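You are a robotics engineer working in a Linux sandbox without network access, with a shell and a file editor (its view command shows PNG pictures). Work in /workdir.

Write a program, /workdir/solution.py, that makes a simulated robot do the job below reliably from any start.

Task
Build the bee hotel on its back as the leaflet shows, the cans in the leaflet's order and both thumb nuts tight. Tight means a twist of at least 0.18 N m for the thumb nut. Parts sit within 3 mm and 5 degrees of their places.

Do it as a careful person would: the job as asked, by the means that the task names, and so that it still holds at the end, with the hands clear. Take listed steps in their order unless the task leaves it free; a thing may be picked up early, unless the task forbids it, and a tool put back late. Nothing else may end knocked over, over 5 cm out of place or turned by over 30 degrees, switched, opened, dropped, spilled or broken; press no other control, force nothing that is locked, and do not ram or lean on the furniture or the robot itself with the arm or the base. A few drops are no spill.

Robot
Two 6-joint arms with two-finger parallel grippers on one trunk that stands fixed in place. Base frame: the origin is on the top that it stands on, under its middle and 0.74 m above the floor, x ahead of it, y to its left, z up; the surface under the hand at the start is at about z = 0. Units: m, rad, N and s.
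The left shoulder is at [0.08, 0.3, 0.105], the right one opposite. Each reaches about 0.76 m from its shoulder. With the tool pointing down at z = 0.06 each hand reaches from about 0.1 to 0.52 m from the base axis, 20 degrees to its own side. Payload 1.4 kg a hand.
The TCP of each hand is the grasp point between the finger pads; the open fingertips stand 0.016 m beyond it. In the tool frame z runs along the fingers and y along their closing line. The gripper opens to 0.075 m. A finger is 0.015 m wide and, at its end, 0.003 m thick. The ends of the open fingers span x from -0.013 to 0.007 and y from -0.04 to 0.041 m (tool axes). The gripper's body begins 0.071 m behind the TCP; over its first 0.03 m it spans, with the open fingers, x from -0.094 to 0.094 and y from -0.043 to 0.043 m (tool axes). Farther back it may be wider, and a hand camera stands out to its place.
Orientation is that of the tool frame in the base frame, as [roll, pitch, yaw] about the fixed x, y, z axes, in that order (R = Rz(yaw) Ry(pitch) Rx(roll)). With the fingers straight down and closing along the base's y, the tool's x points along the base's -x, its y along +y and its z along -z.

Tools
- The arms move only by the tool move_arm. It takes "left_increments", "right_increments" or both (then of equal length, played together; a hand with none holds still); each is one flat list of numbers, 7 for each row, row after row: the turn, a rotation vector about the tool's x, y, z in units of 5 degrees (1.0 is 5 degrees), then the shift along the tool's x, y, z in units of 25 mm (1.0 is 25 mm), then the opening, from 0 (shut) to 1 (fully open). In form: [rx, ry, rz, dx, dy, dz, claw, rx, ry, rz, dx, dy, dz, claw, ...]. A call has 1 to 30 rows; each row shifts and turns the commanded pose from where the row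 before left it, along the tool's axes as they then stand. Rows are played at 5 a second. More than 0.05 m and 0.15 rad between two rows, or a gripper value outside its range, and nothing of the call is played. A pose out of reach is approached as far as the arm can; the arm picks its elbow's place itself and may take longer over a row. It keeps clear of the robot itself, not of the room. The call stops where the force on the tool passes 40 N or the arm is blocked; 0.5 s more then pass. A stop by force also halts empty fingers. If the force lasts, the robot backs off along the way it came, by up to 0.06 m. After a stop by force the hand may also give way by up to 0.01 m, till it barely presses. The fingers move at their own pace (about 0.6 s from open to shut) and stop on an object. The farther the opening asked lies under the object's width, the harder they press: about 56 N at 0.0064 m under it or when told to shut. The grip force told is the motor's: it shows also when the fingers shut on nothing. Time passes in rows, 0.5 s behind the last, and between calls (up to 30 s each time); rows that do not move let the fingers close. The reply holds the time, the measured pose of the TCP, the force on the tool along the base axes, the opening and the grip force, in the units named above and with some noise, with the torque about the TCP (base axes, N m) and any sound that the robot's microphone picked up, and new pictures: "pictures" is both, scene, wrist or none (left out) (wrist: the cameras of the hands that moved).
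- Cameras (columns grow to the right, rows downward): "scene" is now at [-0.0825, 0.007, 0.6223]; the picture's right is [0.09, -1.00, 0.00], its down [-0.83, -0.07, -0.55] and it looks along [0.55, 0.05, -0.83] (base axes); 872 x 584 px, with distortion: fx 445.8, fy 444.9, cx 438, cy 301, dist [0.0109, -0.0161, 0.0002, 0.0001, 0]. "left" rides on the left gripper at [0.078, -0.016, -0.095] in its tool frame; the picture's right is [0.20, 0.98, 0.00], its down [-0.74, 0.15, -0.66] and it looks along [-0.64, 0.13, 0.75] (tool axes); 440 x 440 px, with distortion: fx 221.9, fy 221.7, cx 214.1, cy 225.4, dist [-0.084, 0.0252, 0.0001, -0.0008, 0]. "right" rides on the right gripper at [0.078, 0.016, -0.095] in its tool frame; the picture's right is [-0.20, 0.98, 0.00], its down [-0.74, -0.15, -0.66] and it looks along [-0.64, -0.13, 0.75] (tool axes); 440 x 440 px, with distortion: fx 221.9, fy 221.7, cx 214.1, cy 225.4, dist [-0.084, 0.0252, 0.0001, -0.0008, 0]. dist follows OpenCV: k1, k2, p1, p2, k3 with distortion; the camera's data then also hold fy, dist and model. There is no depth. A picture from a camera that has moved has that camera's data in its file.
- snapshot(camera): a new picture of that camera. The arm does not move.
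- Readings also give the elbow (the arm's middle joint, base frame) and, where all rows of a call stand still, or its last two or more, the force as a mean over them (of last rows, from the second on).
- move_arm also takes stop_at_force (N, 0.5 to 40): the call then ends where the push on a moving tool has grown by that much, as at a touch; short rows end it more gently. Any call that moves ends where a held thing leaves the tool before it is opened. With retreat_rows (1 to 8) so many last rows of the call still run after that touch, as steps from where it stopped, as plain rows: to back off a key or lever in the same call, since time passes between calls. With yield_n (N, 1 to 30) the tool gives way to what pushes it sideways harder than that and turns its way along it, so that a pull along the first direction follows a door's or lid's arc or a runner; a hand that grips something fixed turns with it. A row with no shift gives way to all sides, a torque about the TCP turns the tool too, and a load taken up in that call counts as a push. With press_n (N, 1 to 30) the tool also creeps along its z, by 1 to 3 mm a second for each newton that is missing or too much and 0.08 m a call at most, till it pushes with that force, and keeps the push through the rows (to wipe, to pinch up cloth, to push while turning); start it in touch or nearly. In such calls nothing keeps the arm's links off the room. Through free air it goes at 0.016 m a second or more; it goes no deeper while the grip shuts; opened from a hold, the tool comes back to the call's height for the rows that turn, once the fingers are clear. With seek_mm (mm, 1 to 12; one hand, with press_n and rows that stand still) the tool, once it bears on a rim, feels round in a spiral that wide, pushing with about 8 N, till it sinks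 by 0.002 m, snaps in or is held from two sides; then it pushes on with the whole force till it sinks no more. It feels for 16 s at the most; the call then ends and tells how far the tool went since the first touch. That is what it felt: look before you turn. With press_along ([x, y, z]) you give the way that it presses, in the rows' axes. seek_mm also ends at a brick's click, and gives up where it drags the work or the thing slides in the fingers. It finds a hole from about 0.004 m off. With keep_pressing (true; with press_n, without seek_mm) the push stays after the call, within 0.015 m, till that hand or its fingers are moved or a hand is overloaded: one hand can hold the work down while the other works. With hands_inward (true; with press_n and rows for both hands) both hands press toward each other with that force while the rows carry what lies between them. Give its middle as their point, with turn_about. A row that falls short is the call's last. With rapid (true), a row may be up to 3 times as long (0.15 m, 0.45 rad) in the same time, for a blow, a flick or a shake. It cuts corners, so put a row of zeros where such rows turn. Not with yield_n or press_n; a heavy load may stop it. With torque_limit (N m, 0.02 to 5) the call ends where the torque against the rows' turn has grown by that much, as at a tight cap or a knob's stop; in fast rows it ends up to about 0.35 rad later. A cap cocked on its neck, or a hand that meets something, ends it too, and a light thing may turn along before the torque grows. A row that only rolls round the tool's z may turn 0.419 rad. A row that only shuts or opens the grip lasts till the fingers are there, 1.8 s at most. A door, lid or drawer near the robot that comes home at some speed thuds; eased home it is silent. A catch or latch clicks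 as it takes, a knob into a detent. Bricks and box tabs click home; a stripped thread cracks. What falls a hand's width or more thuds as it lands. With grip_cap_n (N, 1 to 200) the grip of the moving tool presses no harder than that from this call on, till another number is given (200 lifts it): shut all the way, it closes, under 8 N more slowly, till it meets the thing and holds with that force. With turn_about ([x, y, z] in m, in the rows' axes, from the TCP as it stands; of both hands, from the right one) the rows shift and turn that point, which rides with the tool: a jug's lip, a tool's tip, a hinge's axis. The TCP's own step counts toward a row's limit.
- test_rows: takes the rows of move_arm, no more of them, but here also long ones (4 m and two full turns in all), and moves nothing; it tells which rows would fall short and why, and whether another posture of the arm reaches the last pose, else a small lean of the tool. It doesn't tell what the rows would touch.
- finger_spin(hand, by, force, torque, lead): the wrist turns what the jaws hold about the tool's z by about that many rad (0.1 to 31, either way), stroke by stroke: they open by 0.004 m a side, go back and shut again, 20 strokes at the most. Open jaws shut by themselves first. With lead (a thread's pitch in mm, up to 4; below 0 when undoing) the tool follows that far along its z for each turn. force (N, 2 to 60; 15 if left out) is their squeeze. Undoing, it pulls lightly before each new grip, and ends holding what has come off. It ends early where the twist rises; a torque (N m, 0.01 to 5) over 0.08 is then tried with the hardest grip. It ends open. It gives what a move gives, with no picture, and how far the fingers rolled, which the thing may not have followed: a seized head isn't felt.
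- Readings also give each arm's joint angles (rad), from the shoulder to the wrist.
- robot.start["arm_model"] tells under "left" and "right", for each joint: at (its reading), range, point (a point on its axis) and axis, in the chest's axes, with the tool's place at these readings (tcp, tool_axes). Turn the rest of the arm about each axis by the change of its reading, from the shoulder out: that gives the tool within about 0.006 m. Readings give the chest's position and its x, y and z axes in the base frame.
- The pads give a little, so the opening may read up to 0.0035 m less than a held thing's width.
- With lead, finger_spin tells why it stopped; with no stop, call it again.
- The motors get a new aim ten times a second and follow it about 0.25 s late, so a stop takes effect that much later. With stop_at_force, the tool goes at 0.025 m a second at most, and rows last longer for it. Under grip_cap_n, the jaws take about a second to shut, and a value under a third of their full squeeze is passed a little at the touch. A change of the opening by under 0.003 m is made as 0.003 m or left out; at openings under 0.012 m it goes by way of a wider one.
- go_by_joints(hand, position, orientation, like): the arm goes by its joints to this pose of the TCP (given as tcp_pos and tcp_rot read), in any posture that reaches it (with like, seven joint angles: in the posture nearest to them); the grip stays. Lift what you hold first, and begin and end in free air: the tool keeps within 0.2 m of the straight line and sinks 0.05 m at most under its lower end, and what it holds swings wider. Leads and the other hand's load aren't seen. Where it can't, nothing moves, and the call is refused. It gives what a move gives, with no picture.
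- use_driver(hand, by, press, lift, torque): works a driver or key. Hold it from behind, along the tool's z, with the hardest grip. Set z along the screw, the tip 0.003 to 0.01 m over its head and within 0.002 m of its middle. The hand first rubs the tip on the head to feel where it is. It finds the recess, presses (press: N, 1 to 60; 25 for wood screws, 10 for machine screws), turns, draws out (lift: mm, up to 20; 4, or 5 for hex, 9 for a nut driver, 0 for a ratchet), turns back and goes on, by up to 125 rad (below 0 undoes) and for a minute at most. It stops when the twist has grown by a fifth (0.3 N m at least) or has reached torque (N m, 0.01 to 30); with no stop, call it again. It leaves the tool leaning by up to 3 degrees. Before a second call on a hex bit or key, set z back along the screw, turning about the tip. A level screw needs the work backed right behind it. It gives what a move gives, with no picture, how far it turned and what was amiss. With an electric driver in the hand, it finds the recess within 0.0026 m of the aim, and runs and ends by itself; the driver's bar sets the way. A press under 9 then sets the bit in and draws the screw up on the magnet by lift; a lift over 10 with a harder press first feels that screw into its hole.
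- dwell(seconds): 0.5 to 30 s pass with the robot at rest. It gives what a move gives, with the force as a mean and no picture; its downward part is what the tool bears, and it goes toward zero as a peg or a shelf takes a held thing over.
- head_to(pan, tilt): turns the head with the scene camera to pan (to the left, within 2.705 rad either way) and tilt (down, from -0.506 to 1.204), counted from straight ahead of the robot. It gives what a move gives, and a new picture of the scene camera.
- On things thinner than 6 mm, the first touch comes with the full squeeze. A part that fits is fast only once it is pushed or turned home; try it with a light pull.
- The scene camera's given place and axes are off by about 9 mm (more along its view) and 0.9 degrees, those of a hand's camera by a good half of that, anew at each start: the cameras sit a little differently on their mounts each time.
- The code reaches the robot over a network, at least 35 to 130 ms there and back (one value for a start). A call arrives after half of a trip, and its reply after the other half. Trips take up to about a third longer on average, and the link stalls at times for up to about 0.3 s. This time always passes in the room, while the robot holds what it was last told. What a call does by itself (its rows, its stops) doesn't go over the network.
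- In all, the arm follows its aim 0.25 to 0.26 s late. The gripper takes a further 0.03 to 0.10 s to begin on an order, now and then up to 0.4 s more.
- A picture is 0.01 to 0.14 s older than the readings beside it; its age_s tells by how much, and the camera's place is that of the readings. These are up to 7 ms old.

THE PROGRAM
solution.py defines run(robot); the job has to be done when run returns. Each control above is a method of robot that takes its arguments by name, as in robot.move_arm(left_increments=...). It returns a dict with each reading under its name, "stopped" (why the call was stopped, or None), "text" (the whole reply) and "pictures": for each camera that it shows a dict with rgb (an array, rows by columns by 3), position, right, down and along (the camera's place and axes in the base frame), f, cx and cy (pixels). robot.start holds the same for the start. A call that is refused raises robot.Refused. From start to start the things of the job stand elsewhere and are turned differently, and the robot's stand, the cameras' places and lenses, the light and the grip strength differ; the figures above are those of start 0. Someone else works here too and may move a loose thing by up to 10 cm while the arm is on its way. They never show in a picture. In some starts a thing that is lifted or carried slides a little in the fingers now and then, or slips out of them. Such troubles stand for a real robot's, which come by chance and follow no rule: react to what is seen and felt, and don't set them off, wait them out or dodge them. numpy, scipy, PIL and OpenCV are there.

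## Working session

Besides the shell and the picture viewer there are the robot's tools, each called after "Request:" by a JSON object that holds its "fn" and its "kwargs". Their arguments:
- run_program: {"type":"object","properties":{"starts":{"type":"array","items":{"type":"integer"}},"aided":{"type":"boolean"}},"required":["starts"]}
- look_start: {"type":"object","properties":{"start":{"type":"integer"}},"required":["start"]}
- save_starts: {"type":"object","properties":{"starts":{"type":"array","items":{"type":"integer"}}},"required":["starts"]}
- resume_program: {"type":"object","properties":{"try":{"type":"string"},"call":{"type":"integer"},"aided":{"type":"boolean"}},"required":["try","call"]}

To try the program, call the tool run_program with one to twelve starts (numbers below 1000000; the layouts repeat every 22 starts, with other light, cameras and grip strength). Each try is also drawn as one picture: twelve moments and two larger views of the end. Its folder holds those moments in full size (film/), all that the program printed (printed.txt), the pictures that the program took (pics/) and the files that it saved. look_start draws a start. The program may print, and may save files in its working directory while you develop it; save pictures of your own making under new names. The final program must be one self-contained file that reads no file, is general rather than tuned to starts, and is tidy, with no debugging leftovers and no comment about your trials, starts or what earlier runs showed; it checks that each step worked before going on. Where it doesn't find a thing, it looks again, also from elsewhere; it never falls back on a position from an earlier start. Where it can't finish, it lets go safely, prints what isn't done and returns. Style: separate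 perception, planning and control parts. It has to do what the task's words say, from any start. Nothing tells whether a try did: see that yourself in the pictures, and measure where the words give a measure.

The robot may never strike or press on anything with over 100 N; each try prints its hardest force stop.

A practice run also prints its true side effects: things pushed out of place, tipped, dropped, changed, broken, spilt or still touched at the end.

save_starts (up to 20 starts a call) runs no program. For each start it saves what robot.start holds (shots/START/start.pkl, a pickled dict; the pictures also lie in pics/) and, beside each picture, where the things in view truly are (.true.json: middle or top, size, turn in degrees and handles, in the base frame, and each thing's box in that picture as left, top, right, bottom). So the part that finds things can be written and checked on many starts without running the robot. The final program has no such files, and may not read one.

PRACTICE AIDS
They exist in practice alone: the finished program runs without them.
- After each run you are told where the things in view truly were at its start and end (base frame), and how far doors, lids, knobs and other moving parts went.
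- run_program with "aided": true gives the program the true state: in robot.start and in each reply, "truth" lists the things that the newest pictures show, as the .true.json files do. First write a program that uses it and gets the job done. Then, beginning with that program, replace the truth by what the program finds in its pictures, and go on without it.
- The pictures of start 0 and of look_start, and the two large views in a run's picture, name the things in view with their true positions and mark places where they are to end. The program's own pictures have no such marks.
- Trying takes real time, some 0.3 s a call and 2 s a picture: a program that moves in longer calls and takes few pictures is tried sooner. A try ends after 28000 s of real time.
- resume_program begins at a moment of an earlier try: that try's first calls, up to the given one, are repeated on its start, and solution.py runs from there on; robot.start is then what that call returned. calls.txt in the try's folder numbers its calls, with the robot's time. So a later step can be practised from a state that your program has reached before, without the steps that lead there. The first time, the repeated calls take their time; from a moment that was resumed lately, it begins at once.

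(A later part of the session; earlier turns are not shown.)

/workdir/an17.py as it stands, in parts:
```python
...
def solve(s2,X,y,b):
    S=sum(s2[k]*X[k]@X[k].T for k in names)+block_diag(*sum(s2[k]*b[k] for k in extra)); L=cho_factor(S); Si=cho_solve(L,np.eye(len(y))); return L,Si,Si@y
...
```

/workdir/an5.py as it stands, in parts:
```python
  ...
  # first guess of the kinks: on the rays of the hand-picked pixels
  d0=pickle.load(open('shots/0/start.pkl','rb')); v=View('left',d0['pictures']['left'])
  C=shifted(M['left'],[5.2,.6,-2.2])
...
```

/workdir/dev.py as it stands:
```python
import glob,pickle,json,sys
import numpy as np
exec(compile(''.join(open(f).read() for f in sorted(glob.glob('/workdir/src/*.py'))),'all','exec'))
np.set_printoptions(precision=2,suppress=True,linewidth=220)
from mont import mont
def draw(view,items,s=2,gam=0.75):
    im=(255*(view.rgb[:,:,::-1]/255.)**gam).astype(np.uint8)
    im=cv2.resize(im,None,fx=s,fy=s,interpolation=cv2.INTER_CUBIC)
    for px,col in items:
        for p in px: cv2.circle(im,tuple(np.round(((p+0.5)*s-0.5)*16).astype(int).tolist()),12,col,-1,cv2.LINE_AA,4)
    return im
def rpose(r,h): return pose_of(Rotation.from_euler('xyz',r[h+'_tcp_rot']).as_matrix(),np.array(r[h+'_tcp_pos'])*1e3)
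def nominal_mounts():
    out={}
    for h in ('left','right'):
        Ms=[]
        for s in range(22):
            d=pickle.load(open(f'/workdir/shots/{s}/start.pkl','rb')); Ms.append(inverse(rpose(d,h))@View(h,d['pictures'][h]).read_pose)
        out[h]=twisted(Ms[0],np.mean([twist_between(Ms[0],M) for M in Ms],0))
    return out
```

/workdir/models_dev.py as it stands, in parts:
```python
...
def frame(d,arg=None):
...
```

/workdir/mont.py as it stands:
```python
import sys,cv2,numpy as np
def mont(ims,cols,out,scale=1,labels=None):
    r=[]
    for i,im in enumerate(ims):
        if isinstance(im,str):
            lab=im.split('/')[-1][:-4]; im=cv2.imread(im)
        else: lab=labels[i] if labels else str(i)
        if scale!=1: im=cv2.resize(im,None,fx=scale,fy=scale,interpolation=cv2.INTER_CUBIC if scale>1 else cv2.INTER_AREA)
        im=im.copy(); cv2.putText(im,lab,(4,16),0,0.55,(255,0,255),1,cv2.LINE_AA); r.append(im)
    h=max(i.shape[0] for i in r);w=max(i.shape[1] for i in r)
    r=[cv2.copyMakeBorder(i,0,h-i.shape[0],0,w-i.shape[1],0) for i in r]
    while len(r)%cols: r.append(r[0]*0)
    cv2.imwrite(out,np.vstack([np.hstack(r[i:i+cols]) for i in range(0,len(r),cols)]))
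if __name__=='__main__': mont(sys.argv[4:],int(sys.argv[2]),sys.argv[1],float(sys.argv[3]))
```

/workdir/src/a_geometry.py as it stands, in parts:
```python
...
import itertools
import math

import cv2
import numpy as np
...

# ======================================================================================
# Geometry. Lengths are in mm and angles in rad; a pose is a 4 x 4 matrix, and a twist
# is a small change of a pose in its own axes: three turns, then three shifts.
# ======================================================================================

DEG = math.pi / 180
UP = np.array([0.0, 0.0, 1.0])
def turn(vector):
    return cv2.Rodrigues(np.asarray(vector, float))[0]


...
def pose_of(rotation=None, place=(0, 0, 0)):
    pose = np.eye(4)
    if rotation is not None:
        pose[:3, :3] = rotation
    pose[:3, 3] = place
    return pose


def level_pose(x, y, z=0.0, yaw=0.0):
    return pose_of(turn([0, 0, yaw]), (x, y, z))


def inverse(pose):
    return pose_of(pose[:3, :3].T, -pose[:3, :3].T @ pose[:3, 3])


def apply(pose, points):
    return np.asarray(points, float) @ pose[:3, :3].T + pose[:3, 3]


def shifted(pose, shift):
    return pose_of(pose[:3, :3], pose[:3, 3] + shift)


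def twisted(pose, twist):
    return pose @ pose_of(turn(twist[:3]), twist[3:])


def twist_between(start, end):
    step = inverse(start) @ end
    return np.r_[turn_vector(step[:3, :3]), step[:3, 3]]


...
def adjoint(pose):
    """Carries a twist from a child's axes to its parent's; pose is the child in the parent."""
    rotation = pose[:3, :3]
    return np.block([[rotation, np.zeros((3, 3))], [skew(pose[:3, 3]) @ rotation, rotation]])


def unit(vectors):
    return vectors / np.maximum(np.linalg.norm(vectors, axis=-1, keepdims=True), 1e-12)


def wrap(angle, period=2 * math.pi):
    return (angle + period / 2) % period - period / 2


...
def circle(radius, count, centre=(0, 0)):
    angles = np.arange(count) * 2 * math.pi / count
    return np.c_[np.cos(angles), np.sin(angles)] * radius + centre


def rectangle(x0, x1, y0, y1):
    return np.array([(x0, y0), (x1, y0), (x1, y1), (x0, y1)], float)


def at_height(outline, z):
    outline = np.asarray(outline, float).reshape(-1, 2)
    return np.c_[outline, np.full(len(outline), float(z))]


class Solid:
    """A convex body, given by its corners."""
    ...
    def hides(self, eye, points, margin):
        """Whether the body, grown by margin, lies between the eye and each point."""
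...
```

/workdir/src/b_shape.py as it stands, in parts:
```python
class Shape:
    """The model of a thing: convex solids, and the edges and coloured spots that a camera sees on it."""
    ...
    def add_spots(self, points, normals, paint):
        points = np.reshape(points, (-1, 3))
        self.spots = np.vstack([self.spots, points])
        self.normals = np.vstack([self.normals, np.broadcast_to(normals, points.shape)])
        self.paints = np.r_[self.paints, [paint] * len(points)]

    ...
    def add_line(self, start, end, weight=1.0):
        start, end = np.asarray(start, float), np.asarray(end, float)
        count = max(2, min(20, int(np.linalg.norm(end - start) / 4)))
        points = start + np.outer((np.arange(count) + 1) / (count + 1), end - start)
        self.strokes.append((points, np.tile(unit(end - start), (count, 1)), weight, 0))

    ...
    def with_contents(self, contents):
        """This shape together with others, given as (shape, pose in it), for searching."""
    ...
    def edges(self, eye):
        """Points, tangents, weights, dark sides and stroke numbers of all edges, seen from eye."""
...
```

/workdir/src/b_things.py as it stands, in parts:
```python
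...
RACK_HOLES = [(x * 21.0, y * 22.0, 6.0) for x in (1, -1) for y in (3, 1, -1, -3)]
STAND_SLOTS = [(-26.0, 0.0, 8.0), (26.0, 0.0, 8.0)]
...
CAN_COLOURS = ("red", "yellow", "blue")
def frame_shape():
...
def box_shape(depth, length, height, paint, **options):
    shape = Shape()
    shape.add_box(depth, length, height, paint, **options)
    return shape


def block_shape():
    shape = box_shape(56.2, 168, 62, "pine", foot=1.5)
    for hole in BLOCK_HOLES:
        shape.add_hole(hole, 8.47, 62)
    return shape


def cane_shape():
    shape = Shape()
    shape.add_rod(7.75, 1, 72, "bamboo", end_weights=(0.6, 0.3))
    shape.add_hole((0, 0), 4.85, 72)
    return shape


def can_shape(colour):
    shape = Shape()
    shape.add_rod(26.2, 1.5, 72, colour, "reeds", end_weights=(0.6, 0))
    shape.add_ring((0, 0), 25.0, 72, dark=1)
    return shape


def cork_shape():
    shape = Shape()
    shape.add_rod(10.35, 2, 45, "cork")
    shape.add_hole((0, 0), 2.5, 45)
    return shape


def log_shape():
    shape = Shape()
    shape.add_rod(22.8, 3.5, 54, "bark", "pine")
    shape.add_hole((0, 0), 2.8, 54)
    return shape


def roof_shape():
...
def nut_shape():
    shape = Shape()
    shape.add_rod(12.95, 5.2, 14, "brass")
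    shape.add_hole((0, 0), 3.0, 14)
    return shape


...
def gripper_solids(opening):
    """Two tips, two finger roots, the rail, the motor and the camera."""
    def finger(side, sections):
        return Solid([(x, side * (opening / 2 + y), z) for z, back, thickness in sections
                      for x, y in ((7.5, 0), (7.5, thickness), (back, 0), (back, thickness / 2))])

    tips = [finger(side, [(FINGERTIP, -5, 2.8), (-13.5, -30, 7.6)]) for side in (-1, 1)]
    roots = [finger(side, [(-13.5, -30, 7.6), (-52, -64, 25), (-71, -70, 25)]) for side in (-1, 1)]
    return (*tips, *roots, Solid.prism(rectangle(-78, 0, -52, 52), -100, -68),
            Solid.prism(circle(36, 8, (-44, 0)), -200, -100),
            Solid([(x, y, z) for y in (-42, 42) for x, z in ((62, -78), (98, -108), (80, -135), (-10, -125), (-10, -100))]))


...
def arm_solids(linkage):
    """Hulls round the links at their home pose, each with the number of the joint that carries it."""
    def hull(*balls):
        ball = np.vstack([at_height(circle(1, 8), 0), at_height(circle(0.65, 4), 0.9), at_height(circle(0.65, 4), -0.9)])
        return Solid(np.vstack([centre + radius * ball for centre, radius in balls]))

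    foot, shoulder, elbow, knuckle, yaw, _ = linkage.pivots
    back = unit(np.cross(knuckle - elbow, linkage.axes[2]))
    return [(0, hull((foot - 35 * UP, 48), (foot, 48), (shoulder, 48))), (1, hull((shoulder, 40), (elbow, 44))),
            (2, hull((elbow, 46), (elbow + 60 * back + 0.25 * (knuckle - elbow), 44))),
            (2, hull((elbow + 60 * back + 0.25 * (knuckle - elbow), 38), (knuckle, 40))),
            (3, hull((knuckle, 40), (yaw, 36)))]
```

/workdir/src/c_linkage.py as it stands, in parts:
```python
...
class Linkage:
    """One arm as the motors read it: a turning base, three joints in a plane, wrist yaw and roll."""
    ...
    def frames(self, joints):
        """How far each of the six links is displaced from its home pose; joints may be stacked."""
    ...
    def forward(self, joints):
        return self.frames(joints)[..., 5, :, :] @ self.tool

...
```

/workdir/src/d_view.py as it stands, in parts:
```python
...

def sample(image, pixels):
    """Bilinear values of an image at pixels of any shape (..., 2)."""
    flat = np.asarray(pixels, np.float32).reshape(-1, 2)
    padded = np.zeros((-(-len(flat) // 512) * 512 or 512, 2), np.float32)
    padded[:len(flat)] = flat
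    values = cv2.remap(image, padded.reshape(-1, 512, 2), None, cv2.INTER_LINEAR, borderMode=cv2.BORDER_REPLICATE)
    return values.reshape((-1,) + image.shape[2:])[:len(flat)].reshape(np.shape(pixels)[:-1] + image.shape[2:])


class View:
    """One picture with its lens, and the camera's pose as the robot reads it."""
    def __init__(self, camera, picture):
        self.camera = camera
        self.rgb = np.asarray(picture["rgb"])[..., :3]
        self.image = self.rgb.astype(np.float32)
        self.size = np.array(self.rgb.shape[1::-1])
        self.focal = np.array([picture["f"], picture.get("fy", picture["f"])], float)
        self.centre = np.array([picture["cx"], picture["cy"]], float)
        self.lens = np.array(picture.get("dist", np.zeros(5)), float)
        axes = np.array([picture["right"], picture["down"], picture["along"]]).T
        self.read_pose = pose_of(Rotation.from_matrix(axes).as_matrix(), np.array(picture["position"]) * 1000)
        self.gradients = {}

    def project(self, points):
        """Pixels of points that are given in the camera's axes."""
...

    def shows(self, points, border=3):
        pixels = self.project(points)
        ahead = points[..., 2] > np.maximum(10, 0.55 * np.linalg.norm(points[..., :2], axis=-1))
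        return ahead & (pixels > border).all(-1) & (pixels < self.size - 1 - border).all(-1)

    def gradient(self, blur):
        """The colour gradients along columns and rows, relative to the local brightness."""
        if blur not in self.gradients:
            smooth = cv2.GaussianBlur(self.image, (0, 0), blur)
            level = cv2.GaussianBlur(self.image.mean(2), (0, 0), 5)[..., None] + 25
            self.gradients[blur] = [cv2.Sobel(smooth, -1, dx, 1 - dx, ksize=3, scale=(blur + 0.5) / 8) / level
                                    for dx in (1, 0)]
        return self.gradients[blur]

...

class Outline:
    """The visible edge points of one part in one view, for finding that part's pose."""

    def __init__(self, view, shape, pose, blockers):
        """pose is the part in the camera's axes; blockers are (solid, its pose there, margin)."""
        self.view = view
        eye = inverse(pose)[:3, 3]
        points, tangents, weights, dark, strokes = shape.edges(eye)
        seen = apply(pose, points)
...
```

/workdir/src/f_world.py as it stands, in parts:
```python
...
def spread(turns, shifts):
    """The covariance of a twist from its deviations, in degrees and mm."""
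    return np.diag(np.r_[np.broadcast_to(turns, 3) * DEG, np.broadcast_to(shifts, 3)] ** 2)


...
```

View /workdir/tmp/a.png

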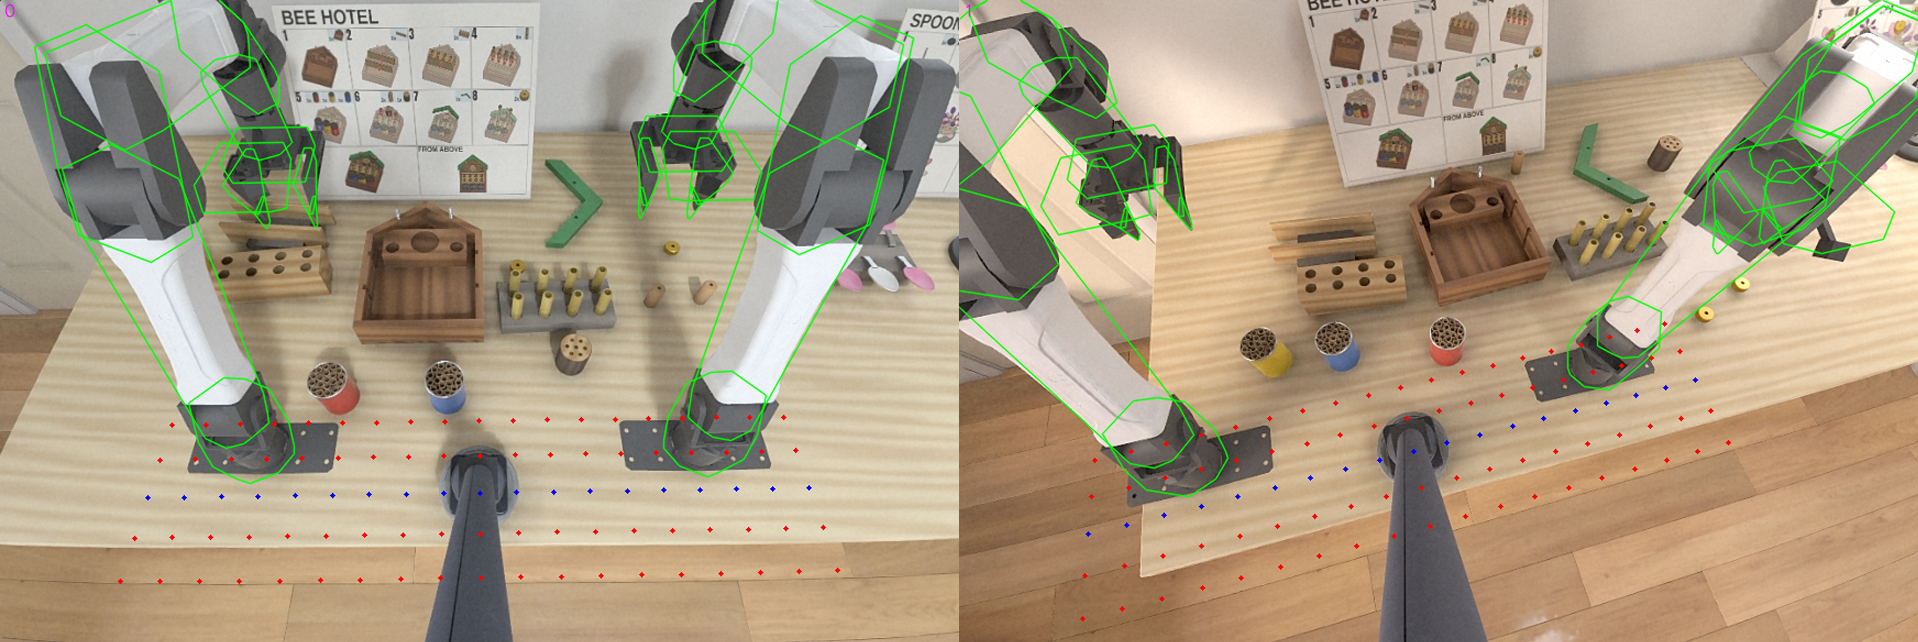

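```bash
cd /workdir; python3 - <<'E'
import re
s=open('src/b_things.py').read()
s=s.replace("rectangle(-78, 0, -52, 52), -100, -68)","rectangle(-94, 5, -50, 50), -101, -69)")
s=s.replace("((62, -78), (98, -108), (80, -135), (-10, -125), (-10, -100))","((58, -75), (94, -85), (100, -118), (-10, -135), (-10, -100))").replace("for y in (-42, 42)","for y in (-40, 40)")
s=s.replace("(2, hull((elbow, 46), (elbow + 60 * back + 0.25 * (knuckle - elbow), 44)))","(2, hull((elbow, 52), (elbow + 60 * back + 0.25 * (knuckle - elbow), 52)))").replace("(knuckle - elbow), 38), (knuckle, 40)))","(knuckle - elbow), 44), (knuckle + 25 * back, 50)))").replace("hull((knuckle, 40), (yaw, 36))","hull((knuckle, 44), (yaw, 38))")
open('src/b_things.py','w').write(s)
s=open('src/d_view.py').read()
s=s[:s.index('class Outline:')]+'''@dataclass
class Fit:
    pose: np.ndarray            # of the thing, in the camera's axes
    information: np.ndarray     # what the picture tells about that pose's twist
    score: float                # the share of the model's edges that the picture shows
    surprise: float             # the squared distance from the expected pose, in deviations
    count: int


class Outline:
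    """The visible edge points of one thing in one view, for finding that thing's pose."""

    def __init__(self, view, shape, pose, blockers):
        """pose is the thing in the camera's axes; blockers are (solid, its pose there, margin)."""
        self.view = view
        points, tangents, weights, dark, strokes = shape.edges(inverse(pose)[:3, 3])
        keep = view.shows(apply(pose, points))
        own = [(solid, pose, -0.25) for solid in shape.solids]
        keep[keep] = in_sight(apply(pose, points[keep]), own + blockers)
        self.points, self.tangents, self.weights, self.dark, self.strokes = (
            values[keep] for values in (points, tangents, weights, dark, strokes))

    def project(self, pose):
        """Pixels and normals of the points, and how a twist of the thing moves each along its normal."""
        nudges = np.vstack([np.zeros(3), 0.01 * np.eye(3)])
        pixels, *nudged = self.view.project(apply(pose, self.points + nudges[:, None]))
        slopes = (np.stack(nudged, -1) - pixels[..., None]) / 0.01
        along = unit(np.einsum("nij,nj->ni", slopes, self.tangents))
        normals = np.c_[along[:, 1], -along[:, 0]]
        pull = np.einsum("ni,nij->nj", normals, slopes)
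        return pixels, normals, np.c_[np.cross(self.points, pull), pull]

    def match(self, pose, reach):
        """Each point's distance to the nearest good edge, the trust in that edge, and the slopes."""
        pixels, normals, slopes = self.project(pose)
        steps = np.arange(-math.ceil(2 * reach + 1), math.ceil(2 * reach + 1) + 0.1, 0.5)
        along = np.c_[-normals[:, 1], normals[:, 0]]
        spots = pixels[:, None] + steps[:, None] * normals[:, None]
        strength = sum(self.view.contrast(spots + side * along[:, None], normals[:, None], self.dark[:, None], 0.6)
                       for side in (-1, 0, 1)) / 3
        before, here, after = strength[:, :-2], strength[:, 1:-1], strength[:, 2:]
        peaks = (here >= before) & (here > after)
        merit = peaks * here / (here + 0.06) * np.exp(-0.5 * (steps[1:-1] / reach) ** 2)
        rows, best = np.arange(len(pixels)), merit.argmax(1)
        before, here, after = before[rows, best], here[rows, best], after[rows, best]
        offsets = steps[1:-1][best] + 0.25 * (before - after) / np.minimum(before - 2 * here + after, -1e-9)
        trust = peaks[rows, best] * here ** 2 / (here ** 2 + 0.03 ** 2)
        return np.clip(offsets, steps[0], steps[-1]), trust, slopes

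    def blur_of(self, pose, prior):
        """By how many pixels the edges may lie off."""
        slopes = self.project(pose)[2]
        return math.sqrt(np.percentile(((slopes @ prior) * slopes).sum(1), 80))

    def fit(self, start, expected, prior, reach):
        """Draws the model from start onto the picture's edges, beginning so many pixels off."""
        pose, stiffness = start, np.linalg.inv(prior)
        for reach in [wide for wide in (6, 4, 3, 2, 1.5) if wide <= reach] + [1.2, 1.0]:
            offsets, trust, slopes = self.match(pose, reach)
            pull, step = stiffness @ twist_between(pose, expected), np.zeros(6)
            for _ in range(3):
                weights = 4 * trust * self.weights / (1 + ((offsets - slopes @ step) / (0.45 * reach)) ** 2) ** 2
                information = slopes.T @ (weights[:, None] * slopes)
                step = np.linalg.solve(information + stiffness, slopes.T @ (weights * offsets) + pull)
            pose = twisted(pose, step)
        hits = trust * np.exp(-0.5 * ((offsets - slopes @ step) / 0.6) ** 2)
        twist = twist_between(expected, pose)
        return Fit(pose, information, np.average(hits, weights=self.weights), twist @ stiffness @ twist, len(hits))

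    def likely_poses(self, pose, prior, count):
        """The poses, among many drawn from the prior, at which most edges meet edges of the picture."""
        step = max(1, len(self.points) // 70)
        points, dark, normals = self.points[::step], self.dark[::step], self.project(pose)[1][::step]
        draws, root = np.random.default_rng(0).normal(size=(900, 6)), np.linalg.cholesky(prior)
        width = self.blur_of(pose, prior)
        for blur in (2.5, 1.5, 1.5):
            twists = draws @ root.T
            turned = Rotation.from_rotvec(twists[:, :3]).as_matrix() @ points.T
            pixels = self.view.project(apply(pose, turned.transpose(0, 2, 1) + twists[:, None, 3:]))
            contrast = self.view.contrast(pixels, normals, dark, blur)
            order = np.argsort(0.002 * (draws ** 2).sum(1) - (contrast / (contrast + 0.06)).mean(1))
            best = []
            for index in order[:200]:
                if len(best) < 8 and all(np.abs(pixels[index] - pixels[other]).mean() > blur for other in best):
                    best.append(index)
            jitter = np.random.default_rng(1).normal(size=(60, 1, 6)) * min(1.0, 1.2 * blur / width)
            draws = np.vstack([draws[best], (draws[best] + jitter).reshape(-1, 6)])
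        return [twisted(pose, twists[index]) for index in best[:count]]


def in_sight(points, blockers):
    """Which points, in a camera's axes, no blocker hides; blockers are (solid, its pose there, margin)."""
    clear, rays = np.ones(len(points), bool), unit(points)
    for solid, pose, margin in blockers:
        centre = pose[:3, :3] @ solid.centre + pose[:3, 3]
        near = clear & (centre @ centre - np.maximum(rays @ centre, 0) ** 2 < (solid.radius + 2 * abs(margin)) ** 2)
        if near.any():
            back = inverse(pose)
            clear[near] = ~solid.hides(back[:3, 3], apply(back, points[near]), margin)
    return clear


def best_fit(view, shape, expected, prior, blockers, least=12):
    """Fits a shape that is expected at a pose in the camera's axes; None if too little of it shows."""
    outline = Outline(view, shape, expected, blockers)
    if len(outline.points) < least:
        return None
    blur = outline.blur_of(expected, prior)
    fit = outline.fit(expected, expected, prior, max(1.5, 2 * blur))
    if blur > 2:
        fits = [outline.fit(start, expected, prior, 3) for start in outline.likely_poses(expected, prior, 3)]
        fit = max([fit, *fits], key=lambda fit: fit.score - 0.003 * fit.surprise)
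    if blur > 1:
        outline = Outline(view, shape, fit.pose, blockers)
        fit = outline.fit(fit.pose, expected, prior, 1.5) if len(outline.points) >= least else None
    return fit
'''
open('src/d_view.py','w').write(s)
s=open('src/a_geometry.py').read()
s=s.replace("import math\n","import math\nfrom dataclasses import dataclass\n")
open('src/a_geometry.py','w').write(s)
E
cat > an20.py <<'E'
from dev import *
def robot_blockers(d,C,m=8):
    out=[]
    for h in ('left','right'):
        L=Linkage(d,h); q=np.array(d[h+'_joint angles'])[JOINTS]; F=L.frames(q)
        out+=[(so,C@F[k],m) for k,so in arm_solids(L)]+[(so,C@L.forward(q),m) for so in gripper_solids(75)]
    return out
def items(T):
    out=[]
    for t in T:
        c=np.array(t['centre'])*1e3; P=level_pose(c[0],c[1],t['foot_top_z'][0]*1e3,(t['yaw']+90)*DEG); n=t['name']
        sh={'bee hotel frame':frame_shape,'divider board':lambda:box_shape(8.1,177.6,45,'pine',foot=.7),'cane block':block_shape,'bamboo cane':cane_shape,'nesting can':lambda:can_shape('can'),'drilled log':log_shape,'drilled cork':cork_shape}[n]()
        out.append((n,sh,P))
    for k,n,sh,cnt in (('bamboo','rack',box_shape(80,180,26,'grey'),8),('divider','stand',box_shape(90,100,22,'grey'),2)):
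        c=[p for m,_,p in out if k in m]
        if len(c)==cnt: out.append((n,sh,pose_of(c[0][:3,:3],np.mean([p[:3,3] for p in c],0)*[1,1,0])))
    return out
def colours(v,C,its,bl,col,tag):
    lg=np.log(cv2.GaussianBlur(v.image,(0,0),.7)+6); so=[(x,C@P,-.3) for _,sh,P in its for x in sh.solids]
    G=apply(C,at_height(np.stack(np.meshgrid(np.arange(100,480,12.),np.arange(-450,350,12.)),-1),0)); G=G[v.shows(G)]; G=G[in_sight(G,bl+[(a,b,8) for a,b,_ in so])]
    if len(G)<40: return
    t=sample(lg,v.project(G)); ref=np.median(t,0); col.setdefault((tag,'table'),[]).append((t-ref)[::5]); col.setdefault((tag,'ref'),[]).append(ref[None])
    for n,sh,P in its:
        X=apply(C@P,sh.spots); k=v.shows(X)&(((sh.normals@(C@P)[:3,:3].T)*unit(X)).sum(1)<-.3)&in_sight(X,bl+so)&(X[:,2]<(1500 if tag=='scene' else 330))
        t=sample(lg,v.project(X))-ref
        for p in set(sh.paints[k]):
            x=t[k&(sh.paints==p)]; name=p
            if p=='can': m=np.median(x,0); name='blue' if m[2]-m[0]>.3 else 'red' if m[0]-m[1]>.4 else 'yellow'
            if p in('hole','pine'): name=p+' '+n.split()[-1 if 'divider' not in n else 0]
            col.setdefault((tag,name),[]).append(x)
if __name__=='__main__':
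  col={}; ims=[]; E=[]
  for s in range(22):
    d=pickle.load(open(f'shots/{s}/start.pkl','rb')); v=View('scene',d['pictures']['scene']); its=items(json.load(open(f'shots/{s}/pics/000_scene.true.json'))['things'])
    whole=Shape().with_contents([(sh,P) for _,sh,P in its]); C=inverse(v.read_pose); A=adjoint(v.read_pose); S=A@spread(.8,7)@A.T
    f=best_fit(v,whole,C,S,robot_blockers(d,C)); E.append(np.r_[twist_between(v.read_pose,inverse(f.pose))/[DEG,DEG,DEG,1,1,1],f.score])
    if f.score>.5: colours(v,f.pose,its,robot_blockers(d,f.pose),col,'scene')
  E=np.array(E); print(E[:,-1],E.mean(0),E.std(0))
  O=pickle.load(open('tmp/posed.pkl','rb'))
  for s,extra in ((0,[('roof',roof_shape(),level_pose(411.7,-233.1,-3.5,-6.3*DEG)),('nut',nut_shape(),level_pose(306,-100.3,-.7)),('cork',cork_shape(),level_pose(243.4,-277,-1))]),(1,[('nut',nut_shape(),level_pose(415.5,-224.1,-4.6))])):
    its=[(n,sh,shifted(P,[(1.5,.7,0),(-3.5,-3.5,-2)][s])) for n,sh,P in items(O[s][1])]+extra
    for pic,h,C,Mt,_,_ in O[s][0]: colours(View(h,pic),inverse(C),its,[(x,inverse(Mt),3) for x in gripper_solids(75)],col,'hand')
  for k in sorted(col,key=lambda k:k[::-1]):
    x=np.vstack(col[k]); f=np.c_[x[:,1],x[:,0]-x[:,1],x[:,2]-x[:,1]]; p=np.percentile(f,[16,50,84],axis=0); print('%-6s%-14s%5d'%(*k,len(x)),p[1],(p[2]-p[0])/2)
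  pickle.dump(col,open('tmp/col.pkl','wb'))
E
time python3 an20.py
```

```text
[0.73 0.7  0.77 0.74 0.75 0.78 0.72 0.73 0.7  0.74 0.73 0.73 0.76 0.7  0.71 0.71 0.72 0.78 0.73 0.72 0.75 0.73] [ 0.3   0.05 -0.06  0.98  0.17  3.34  0.73] [0.58 0.63 0.39 3.66 4.85 8.07 0.02]
scene bamboo         1310 [-0.25  0.03 -0.38] [0.29 0.02 0.08]
scene bark            176 [-1.07  0.05  0.07] [0.26 0.03 0.05]
scene blue            162 [-0.66 -0.42  0.71] [0.23 0.09 0.06]
scene cedar          1449 [-0.68  0.24 -0.11] [0.26 0.03 0.04]
scene cork            164 [-0.23  0.13 -0.11] [0.29 0.03 0.04]
scene grey           1088 [-0.62 -0.05  0.14] [0.25 0.03 0.04]
scene hole block      399 [-1.34  0.18 -0.23] [0.42 0.08 0.12]
scene hole cane       512 [-1.04  0.08 -0.75] [0.21 0.04 0.16]
scene hole cork        24 [-0.81  0.22 -0.28] [0.2  0.05 0.07]
scene hole log         51 [-1.04  0.24 -0.37] [0.33 0.06 0.16]
scene pine block      625 [-0.3   0.14 -0.16] [0.2  0.04 0.05]
scene pine divider    623 [-0.35  0.11 -0.13] [0.24 0.03 0.06]
scene pine log        168 [-0.2  0.1 -0.1] [0.14 0.03 0.05]
scene red             126 [-1.04  0.89  0.02] [0.23 0.12 0.04]
scene reeds           453 [-0.88  0.09 -0.03] [0.3  0.05 0.07]
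scene ref              22 [ 4.87  0.17 -0.29] [0.1  0.03 0.03]
scene table          5043 [-0. -0.  0.] [0.21 0.03 0.03]
scene yellow          141 [-0.08  0.09 -1.09] [0.21 0.03 0.23]
real	0m10.556s
user	0m10.394s
sys	0m0.303s
```

```bash
cd /workdir; sed -i 's/for x in gripper_solids(75)\],col/for x in gripper_solids(75)[:6]],col/' an20.py; python3 an20.py | grep hand
```

```text
hand  bamboo         2599 [-0.49  0.05 -0.42] [0.31 0.03 0.08]
hand  bark            196 [-1.08  0.08  0.02] [0.22 0.03 0.04]
hand  blue            241 [-0.85 -0.39  0.63] [0.22 0.09 0.1 ]
hand  brass           955 [-0.39  0.16 -0.77] [0.25 0.05 0.17]
hand  cedar          8652 [-0.66  0.24 -0.11] [0.39 0.04 0.07]
hand  cork            160 [-0.56  0.17 -0.14] [0.27 0.02 0.04]
hand  green           740 [-0.51 -0.65 -0.24] [0.22 0.08 0.04]
hand  grey           2123 [-0.63 -0.04  0.13] [0.31 0.04 0.06]
hand  hole block     1410 [-1.3   0.17 -0.21] [0.53 0.08 0.09]
hand  hole cane       999 [-1.34  0.08 -0.61] [0.44 0.05 0.18]
hand  hole cork        25 [-1.78  0.28 -0.25] [0.74 0.1  0.13]
hand  hole log         45 [-0.46  0.14 -0.14] [0.39 0.06 0.1 ]
hand  hole nut        213 [-1.26  0.28 -0.91] [0.52 0.11 0.21]
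hand  hole roof        90 [-1.33 -0.87 -0.41] [0.71 0.2  0.15]
hand  pine block     1941 [-0.24  0.13 -0.17] [0.23 0.05 0.06]
hand  pine divider   2322 [-0.29  0.1  -0.14] [0.24 0.03 0.04]
hand  pine log        179 [-0.09  0.09 -0.07] [0.14 0.04 0.05]
hand  red             125 [-1.36  0.88 -0.02] [0.27 0.15 0.08]
hand  reeds           598 [-0.69  0.07 -0.01] [0.46 0.06 0.07]
hand  ref             236 [ 5.02  0.13 -0.26] [0.12 0.02 0.02]
hand  table         10812 [-0.  0.  0.] [0.19 0.02 0.04]
hand  yellow          402 [-0.2   0.11 -1.06] [0.28 0.06 0.17]
```

```bash
cd /workdir; cat > an21.py <<'E'
from an20 import *
from scipy.optimize import least_squares
SC={}
for s in range(22):
    d=pickle.load(open(f'shots/{s}/start.pkl','rb')); v=View('scene',d['pictures']['scene']); its=items(json.load(open(f'shots/{s}/pics/000_scene.true.json'))['things'])
    whole=Shape().with_contents([(sh,P) for _,sh,P in its]); C=inverse(v.read_pose); A=adjoint(v.read_pose); S=A@spread(.8,7)@A.T
    SC[s]=(best_fit(v,whole,C,S,robot_blockers(d,C)).pose,its[0][2])
pickle.dump(SC,open('tmp/scenecam.pkl','wb'))
d=pickle.load(open(f'shots/0/start.pkl','rb')); v=View('scene',d['pictures']['scene']); C=SC[0][0]
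px=np.array([(308.3,52),(574.5,64.7),(546.3,249),(321,236)])
def corners(p): return apply(level_pose(p[0],p[1],0,p[2]),[(p[4]*np.sin(p[5]),p[3],p[4]*np.cos(p[5])),(p[4]*np.sin(p[5]),-p[3],p[4]*np.cos(p[5])),(0,-p[3],0),(0,p[3],0)])
r=least_squares(lambda p:(v.project(apply(C,corners(p)))-px).ravel(),[475,50,0,200,300,.3]); p=r.x; print(p,p[5]/DEG,r.fun)
T=level_pose(p[0],p[1],0,p[2])@pose_of(turn([0,p[5],0])); Y,Z=np.meshgrid(np.arange(220,-220,-1/3),np.arange(p[4]+20,-20,-1/3))
im=cv2.remap(v.rgb,v.project(apply(C@T,np.stack([0*Y,Y,Z],-1))).astype(np.float32),None,cv2.INTER_CUBIC)[:,:,::-1].copy()
for y in range(-200,201,20):
    for z in range(0,int(p[4])+20,20):
        q=(int((220-y)*3),int((p[4]+20-z)*3)); cv2.circle(im,q,1,(255,0,255),-1)
        if y==200: cv2.putText(im,str(z),(q[0]-40,q[1]+4),0,.4,(255,255,0))
        if z==0: cv2.putText(im,str(y),(q[0]-12,q[1]+20),0,.4,(255,255,0))
cv2.imwrite('tmp/a.png',im)
E
python3 an21.py
```

```text
[485.42  58.85   0.01 211.98 304.72   0.54] 30.75012796107751 [ 0.03  0.3   0.07 -0.29 -0.08  0.18 -0.03 -0.19]
```

View /workdir/tmp/a.png

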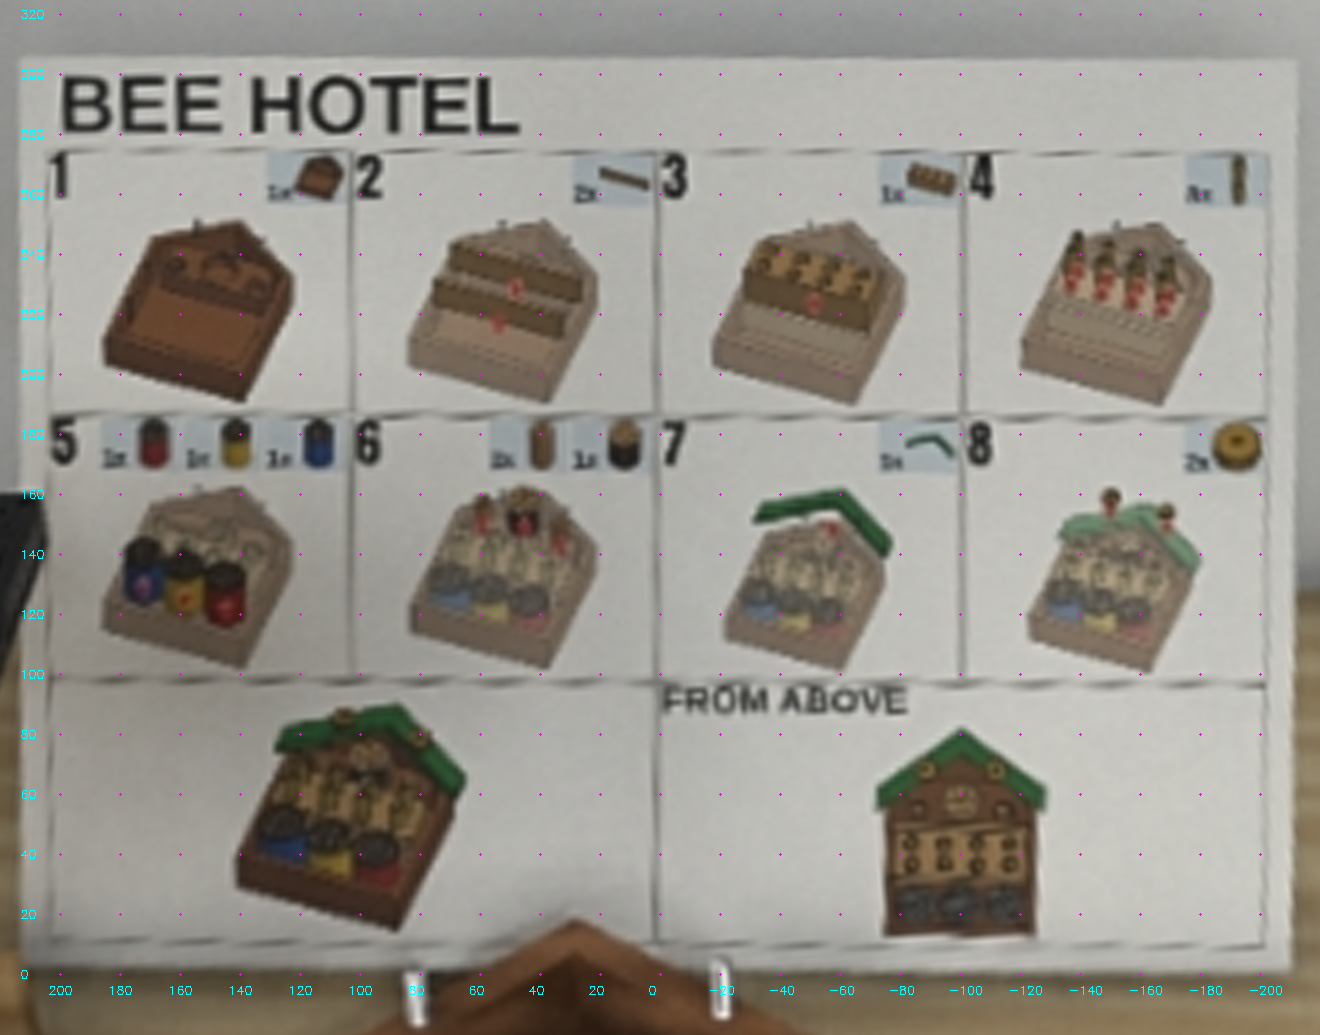

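```bash
cd /workdir; python3 - <<'E'
s=open('src/b_things.py').read()
s=s.replace('''

# ======================================================================================
# The robot's body.''','''

def on_leaflet(places):
    """Points of the leaning A3 sheet, given as (to the left of its middle, up from its foot)."""
    places = np.asarray(places, float)
    return places[..., :1] * (0, 1, 0) + places[..., 1:] * (math.sin(30 * DEG), 0, math.cos(30 * DEG)) + 2 * UP


def leaflet_shape():
    shape, facing = Shape(), (-math.cos(30 * DEG), 0, math.sin(30 * DEG))
    sheet = on_leaflet(rectangle(-210, 210, 0, 298))
    shape.solids.append(Solid(np.vstack([sheet, sheet * (1, 1, 0) + (5, 0, 0)])))
    outlines = [rectangle(-210, 210, 0, 298)[[0, 1, 2, 3, 0]],
                [(134, 62), (139, 35), (139, 26), (87, 12), (66, 53)], [(-73, 53), (-73, 10), (-124, 10), (-124, 53)],
                [(-71, 58), (-99, 79), (-127, 58)]]
    steps = [(y, z) for y in (151, 50, -50, -151) for z in (219, 131)]
    outlines += [np.add(step, [(16, 21), (32, -10), (32, -20), (-14, -31), (-29, 1)]) for step in steps]
    for corners in map(on_leaflet, outlines):
        for start, end in zip(corners, corners[1:]):
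            shape.add_line(start, end)
    for centre in [*steps, (102, 47), (-99, 40)]:
        shape.add_spots(on_leaflet(np.add(centre, [(-16, 8), (20, -15), (-8, -20), (2, 15)])), facing, "print")
        shape.add_spots(on_leaflet(np.add(centre, [(-42, 0), (41, 12), (25, -31), (-35, -22)])), facing, "paper")
    shape.add_spots(on_leaflet([(y, 286) for y in range(-190, 40, 40)] + [(185, 30), (0, 30), (-185, 30)]), facing, "paper")
    shape.add_spots(on_leaflet([(118, 78), (90, 83), (69, 65), (-78, 61), (-99, 74), (-120, 61)]), facing, "green")
    return shape


# ======================================================================================
# The robot's body.''')
open('src/b_things.py','w').write(s)
s=open('src/d_view.py').read()
s=s.replace('''def sample(image, pixels):''','''# A paint's logarithmic green, red over green and blue over green, less the table's; then their deviations.
PAINTS = {
    "table": ((0.0, 0.0, 0.0), (0.45, 0.035, 0.05)),
    "cedar": ((-0.67, 0.24, -0.11), (0.4, 0.05, 0.07)),
    "pine": ((-0.27, 0.12, -0.14), (0.3, 0.045, 0.06)),
    "hole": ((-1.3, 0.12, -0.4), (0.45, 0.25, 0.4)),
    "bamboo": ((-0.38, 0.04, -0.41), (0.35, 0.04, 0.1)),
    "grey": ((-0.62, -0.045, 0.135), (0.35, 0.045, 0.06)),
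    "red": ((-1.15, 0.88, 0.0), (0.4, 0.22, 0.12)),
    "yellow": ((-0.15, 0.1, -1.05), (0.4, 0.08, 0.3)),
    "blue": ((-0.75, -0.4, 0.67), (0.4, 0.15, 0.18)),
    "reeds": ((-0.8, 0.08, -0.02), (0.4, 0.07, 0.09)),
    "cork": ((-0.35, 0.15, -0.12), (0.35, 0.045, 0.055)),
    "bark": ((-1.08, 0.065, 0.045), (0.3, 0.05, 0.07)),
    "green": ((-0.5, -0.62, -0.22), (0.4, 0.16, 0.1)),
    "brass": ((-0.4, 0.16, -0.77), (0.45, 0.07, 0.2)),
    "paper": ((0.2, -0.14, 0.24), (0.3, 0.05, 0.07)),
    "print": ((-0.5, 0.08, 0.0), (0.45, 0.15, 0.17)),
}


def sample(image, pixels):''')
s=s.replace('''        self.gradients = {}

''','''        self.gradients, self.likenesses = {}, {}
        self.table_tint = None

''',1)
s=s.replace('''    def gradient(self, blur):''','''    @functools.cached_property
    def tints(self):
        return np.log(cv2.GaussianBlur(self.image, (0, 0), 0.7) + 6) @ np.float32([[0, 1, 0], [1, -1, -1], [0, 0, 1]])

    def likeness(self, paint):
        """For each pixel, from 0 to 1, how surely it shows this paint and not the table."""
        def kernel(name):
            mean, deviation = np.float32(PAINTS[name])
            return 1 / (1 + (((self.tints - self.table_tint - mean) / deviation) ** 2).sum(-1) / 6) ** 4

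        if paint not in self.likenesses:
            own = kernel(paint)
            self.likenesses[paint] = own if paint == "table" else own / (own + self.likeness("table") + 0.04)
        return self.likenesses[paint]

    def gradient(self, blur):''')
open('src/d_view.py','w').write(s)
E
cat > src/e_search.py <<'E'


# ======================================================================================
# Perception: searching a picture for a thing by its colours
# ======================================================================================

class Search:
    """Looks for things in one view, taken from a known pose, where blockers hide what is behind them."""

    UNSEEN = 0.3    # what a hidden spot counts

    def __init__(self, view, camera, blockers):
        self.view, self.eye, self.to_camera = view, camera[:3, 3], inverse(camera)
        self.depths = np.full(view.rgb.shape[:2], 1e5, np.float32)
        for solid, pose, margin in sorted(blockers, key=lambda blocker: -apply(blocker[1], blocker[0].centre)[2]):
            corners = apply(pose, solid.corners + unit(solid.corners - solid.centre) * margin)
            if (corners[:, 2] > 5).all():
                outline = cv2.convexHull(view.project(corners).round().astype(np.int32))
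                cv2.fillConvexPoly(self.depths, outline, float(corners[:, 2].mean()))

    def visible(self, points):
        """Pixels of points in the base frame, and whether each is in plain sight."""
        seen = apply(self.to_camera, points).astype(np.float32)
        pixels = self.view.project(seen)
        columns, rows = np.moveaxis(np.clip(pixels + 0.5, 0, self.view.size - 1).astype(int), -1, 0)
        return pixels, self.view.shows(seen, pixels) & (self.depths[rows, columns] > seen[..., 2] + 30)

    def table_tint(self):
        """The table's colour in this picture, if enough of it shows."""
        pixels, visible = self.visible(at_height(grid(100, 480, -400, 400, 10), 0))
        pixels = pixels[visible]
        tints = sample(self.view.tints, pixels[sample(self.view.image, pixels).max(-1) < 245])
        return np.median(tints, 0) if len(tints) > 60 else None

    def colour_scores(self, shape, poses, limit=150):
        """How well the shape's spots have their paints, for each of its poses in the base frame."""
        step = max(1, len(shape.spots) // limit)
        spots, normals, paints = shape.spots[::step], shape.normals[::step], shape.paints[::step]
        rotations = poses[:, :3, :3].transpose(0, 2, 1)
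        points = spots @ rotations + poses[:, None, :3, 3]
        weights = np.clip(((normals @ rotations) * unit(self.eye - points)).sum(-1) - 0.15, 0, 0.5)
        pixels, visible = self.visible(points)
        values = np.empty(weights.shape)
        for paint in set(paints):
            values[:, paints == paint] = sample(self.view.likeness(paint), pixels[:, paints == paint])
        return (np.where(visible, values, self.UNSEEN) * weights).sum(1) / (weights.sum(1) + 1e-6)

    def candidates(self, shape, rest, yaw_range, area, count):
        """The likeliest poses of a shape that lies as rest does, shifted within an area and turned."""
        corners = apply(rest, shape.corners())
        radius, height = np.linalg.norm(corners[:, :2], axis=1).max(), corners[:, 2].mean()
        pitch = float(np.clip(radius / 7, 3.5, 16))
        places = grid(*area, pitch)
        pixels, visible = self.visible(places @ np.eye(2, 3) + height * UP)
        paints, amounts = np.unique(shape.paints, return_counts=True)
        density = sample(self.view.likeness(paints[amounts.argmax()]), pixels) * visible
        density = ndimage.uniform_filter(density, max(1, int(radius / pitch)))
        order = np.argsort(-density.ravel())[:500 if yaw_range else 3000]
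        places = places.reshape(-1, 2)[order[density.ravel()[order] > 0.05]]
        yaw_pitch = 1.8 * pitch / radius if yaw_range else 0
        yaws = np.arange(0, yaw_range, yaw_pitch) if yaw_range else [0]
        trials = np.array([(*place, yaw) for place in places for yaw in yaws]).reshape(-1, 3)
        nudges = np.array(list(itertools.product((-1, 0, 1), (-1, 0, 1), (-1, 0, 1) if yaw_range else (0,))))
        best = []
        for level in range(4):
            if len(trials) == 0:
                break
            scores = self.colour_scores(shape, level_poses(trials) @ rest, 60 if level == 0 else 200)
            best = []
            for index in np.argsort(-scores)[:600]:
                if len(best) < 2 * count and all(
                        np.linalg.norm(trials[index, :2] - other[:2]) > min(0.8 * radius, 30) or
                        abs(wrap(trials[index, 2] - other[2], yaw_range or 1)) > 0.5 for _, other in best):
                    best.append((scores[index], trials[index]))
            trials = np.vstack([trial + nudges * (pitch, pitch, yaw_pitch) * 0.7 / 1.8 ** level for _, trial in best])
        return [(score, level_poses(trial) @ rest) for score, trial in best[:count]]
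E
python3 - <<'E'
s=open('/workdir/src/a_geometry.py').read()
s=s.replace('''def inverse(pose):''','''def level_poses(places):
    """Upright poses on the table for any stack of (x, y, yaw)."""
    x, y, yaw = np.moveaxis(np.asarray(places, float), -1, 0)
    poses = np.tile(np.eye(4), x.shape + (1, 1))
    poses[..., 0, 0], poses[..., 0, 1], poses[..., 0, 3] = np.cos(yaw), -np.sin(yaw), x
    poses[..., 1, 0], poses[..., 1, 1], poses[..., 1, 3] = np.sin(yaw), np.cos(yaw), y
    return poses


def inverse(pose):''')
s=s.replace('''def at_height(''','''def grid(x0, x1, y0, y1, pitch):
    return np.stack(np.meshgrid(np.arange(x0, x1 + 1e-6, pitch), np.arange(y0, y1 + 1e-6, pitch)), -1)


def at_height(''')
open('/workdir/src/a_geometry.py','w').write(s)
s=open('/workdir/src/d_view.py').read()
s=s.replace('''    def shows(self, points, border=3):
        pixels = self.project(points)
''','''    def shows(self, points, pixels=None, border=3):
        pixels = self.project(points) if pixels is None else pixels
''')
open('/workdir/src/d_view.py','w').write(s)
E
cat > an22.py <<'E'
from an20 import *
import time
SC=pickle.load(open('tmp/scenecam.pkl','rb')); I=np.eye(4)
div=box_shape(8.1,177.6,45,'pine',foot=.7)
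K=[('frame',frame_shape(),2*np.pi,1),('leaflet',leaflet_shape(),2*np.pi,1),('block',block_shape(),np.pi,1),('rack',box_shape(80,180,26,'grey').with_contents([(cane_shape(),pose_of(None,p)) for p in RACK_HOLES]),np.pi,1),
('stand',box_shape(90,100,22,'grey',pitch=12).with_contents([(div,pose_of(None,p)) for p in STAND_SLOTS]),np.pi,1),('roof',roof_shape(),2*np.pi,1)]+[(c,can_shape(c),0,1) for c in CAN_COLOURS]+[('log',log_shape(),0,1),('nut',nut_shape(),0,2),('cork',cork_shape(),0,2)]
ims=[]; leaf=[]
for s in map(int,sys.argv[1:]):
    d=pickle.load(open(f'shots/{s}/start.pkl','rb')); v=View('scene',d['pictures']['scene']); C=SC[s][0]; bl=robot_blockers(d,C); t0=time.time()
    v.table_tint=Search(v,inverse(C),bl).table_tint().astype(np.float32); txt=''; im=v.rgb[:,:,::-1].copy()
    for n,sh,yr,cnt in K:
        res=[]
        for sc,P in Search(v,inverse(C),bl).candidates(sh,I,yr,(0,650,-750,850),cnt+3):
            f=best_fit(v,sh,C@P,spread([.3,.3,3],[4,4,1]) if n!='leaflet' else spread([.3,1,3],[10,10,2]),bl)
            if f: res.append((sc+f.score,sc,f))
        res.sort(key=lambda r:-r[0]); txt+=' %s '%n+','.join('%d/%d'%(r[1]*100,r[2].score*100) for r in res[:cnt+1])
        for t,sc,f in res[:cnt]:
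            ok=sc>.45 and f.score>.45
            for so in sh.solids: cv2.polylines(im,[cv2.convexHull(v.project(apply(f.pose,so.corners)).astype(np.int32))],True,(0,255,0) if ok else (0,0,255),1)
            cv2.putText(im,n,tuple(v.project(f.pose[:3,3]).astype(int).tolist()),0,.45,(255,0,255))
            if ok: bl=bl+[(so,f.pose,1) for so in sh.solids]
    print(s,'%.1fs'%(time.time()-t0),txt); ims.append(im[:500])
mont(ims,3,'tmp/a.png',.72)
E
python3 an22.py 0 1 2 3 4 5 6 7 8 9 10 11
```

```text
0 4.8s  frame 89/78,76/31 leaflet 95/31,95/22 block 87/82,69/63 rack 60/77,46/55 stand 50/60,49/31 roof 81/86,60/40 red 60/75,54/30 yellow 82/66,60/66 blue 43/35,45/29 log 55/15,53/12 nut 83/76,86/71,48/76 cork 91/13,91/13,90/13
1 4.7s  frame 90/75,76/23 leaflet 94/30,95/27 block 90/81,78/11 rack 69/74,53/57 stand 63/66,55/20 roof 35/61,39/45 red 76/64,50/22 yellow 61/82,53/16 blue 86/71,45/33 log 53/39,55/12 nut 88/83,85/78,51/78 cork 93/13,92/12,92/12
2 4.8s  frame 91/81,79/37 leaflet 94/30,95/23 block 89/83,79/12 rack 73/78,55/56 stand 52/22,52/20 roof 81/91,64/63 red 77/81,53/21 yellow 53/17,53/13 blue 71/80,54/80 log 89/85,55/35 nut 87/85,87/78,53/85 cork 93/13,92/13,92/12
3 4.8s  frame 89/81,73/32 leaflet 95/26,95/25 block 86/81,83/10 rack 69/73,55/59 stand 55/23,55/20 roof 65/89,51/55 red 49/26,48/23 yellow 77/86,55/20 blue 84/68,45/68 log 54/17,55/16 nut 85/83,53/82,53/82 cork 93/15,93/14,93/13
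4 4.7s  frame 85/77,72/33 leaflet 95/31,95/28 block 76/85,74/51 rack 70/80,53/56 stand 42/69,43/37 roof 83/73,60/72 red 54/81,52/17 yellow 80/72,47/30 blue 48/44,43/33 log 53/85,54/48 nut 85/76,86/70,57/75 cork 92/23,92/22,92/22
5 4.9s  frame 91/82,76/34 leaflet 94/28,95/26 block 80/29,80/7 rack 60/82,49/56 stand 54/18,52/18 roof 81/87,61/46 red 88/75,67/75 yellow 58/27,59/25 blue 85/81,47/38 log 70/77,56/40 nut 90/78,77/80,54/26 cork 92/14,92/13,92/12
6 4.7s  frame 80/75,70/38 leaflet 94/24,94/20 block 83/8,82/7 rack 73/79,56/54 stand 55/22,55/20 roof 82/92,61/92 red 53/22,49/23 yellow 82/75,54/12 blue 69/70,45/70 log 85/77,58/42 nut 86/82,86/71,48/83 cork 93/15,93/14,93/13
7 4.6s  frame 85/75,78/35 leaflet 93/27,92/27 block 82/17,81/13 rack 75/74,57/55 stand 55/25,53/17 roof 81/80,62/80 red 53/23,50/24 yellow 53/15,51/15 blue 86/70,50/69 log 84/71,67/35 nut 89/78,85/80,51/77 cork 91/16,91/17,91/15
8 3.9s  frame 69/26,64/29 leaflet 93/35,94/33 block 70/12,70/10 rack 75/72,49/72 stand 41/46,40/38 roof 82/88,55/89 red 91/60,49/60 yellow 89/60,53/33 blue 87/71,54/36 log 86/80,65/36 nut 88/81,85/77,56/82 cork 90/78,90/67,86/37
9 4.8s  frame 91/80,76/32 leaflet 94/34,94/23 block 81/87,79/60 rack 72/81,56/58 stand 39/38,45/31 roof 78/92,56/91 red 50/75,51/33 yellow 65/85,47/33 blue 48/41,37/31 log 84/80,64/22 nut 90/82,91/80,49/29 cork 87/70,87/66,83/29
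10 5.0s  frame 89/77,71/30 leaflet 95/27,95/25 block 89/79,77/50 rack 66/78,52/59 stand 55/60,47/33 roof 80/88,63/53 red 74/70,57/33 yellow 86/68,57/29 blue 85/72,45/74 log 53/32,51/31 nut 88/82,75/81,51/82 cork 82/32,83/30,83/29
11 5.2s  frame 86/77,69/39 leaflet 94/38,94/30 block 79/17,79/15 rack 66/80,52/58 stand 49/56,52/27 roof 80/89,64/49 red 78/69,54/28 yellow 55/17,54/17 blue 83/63,52/62 log 74/78,56/32 nut 84/80,83/79,50/81 cork 92/20,92/21,92/20
```

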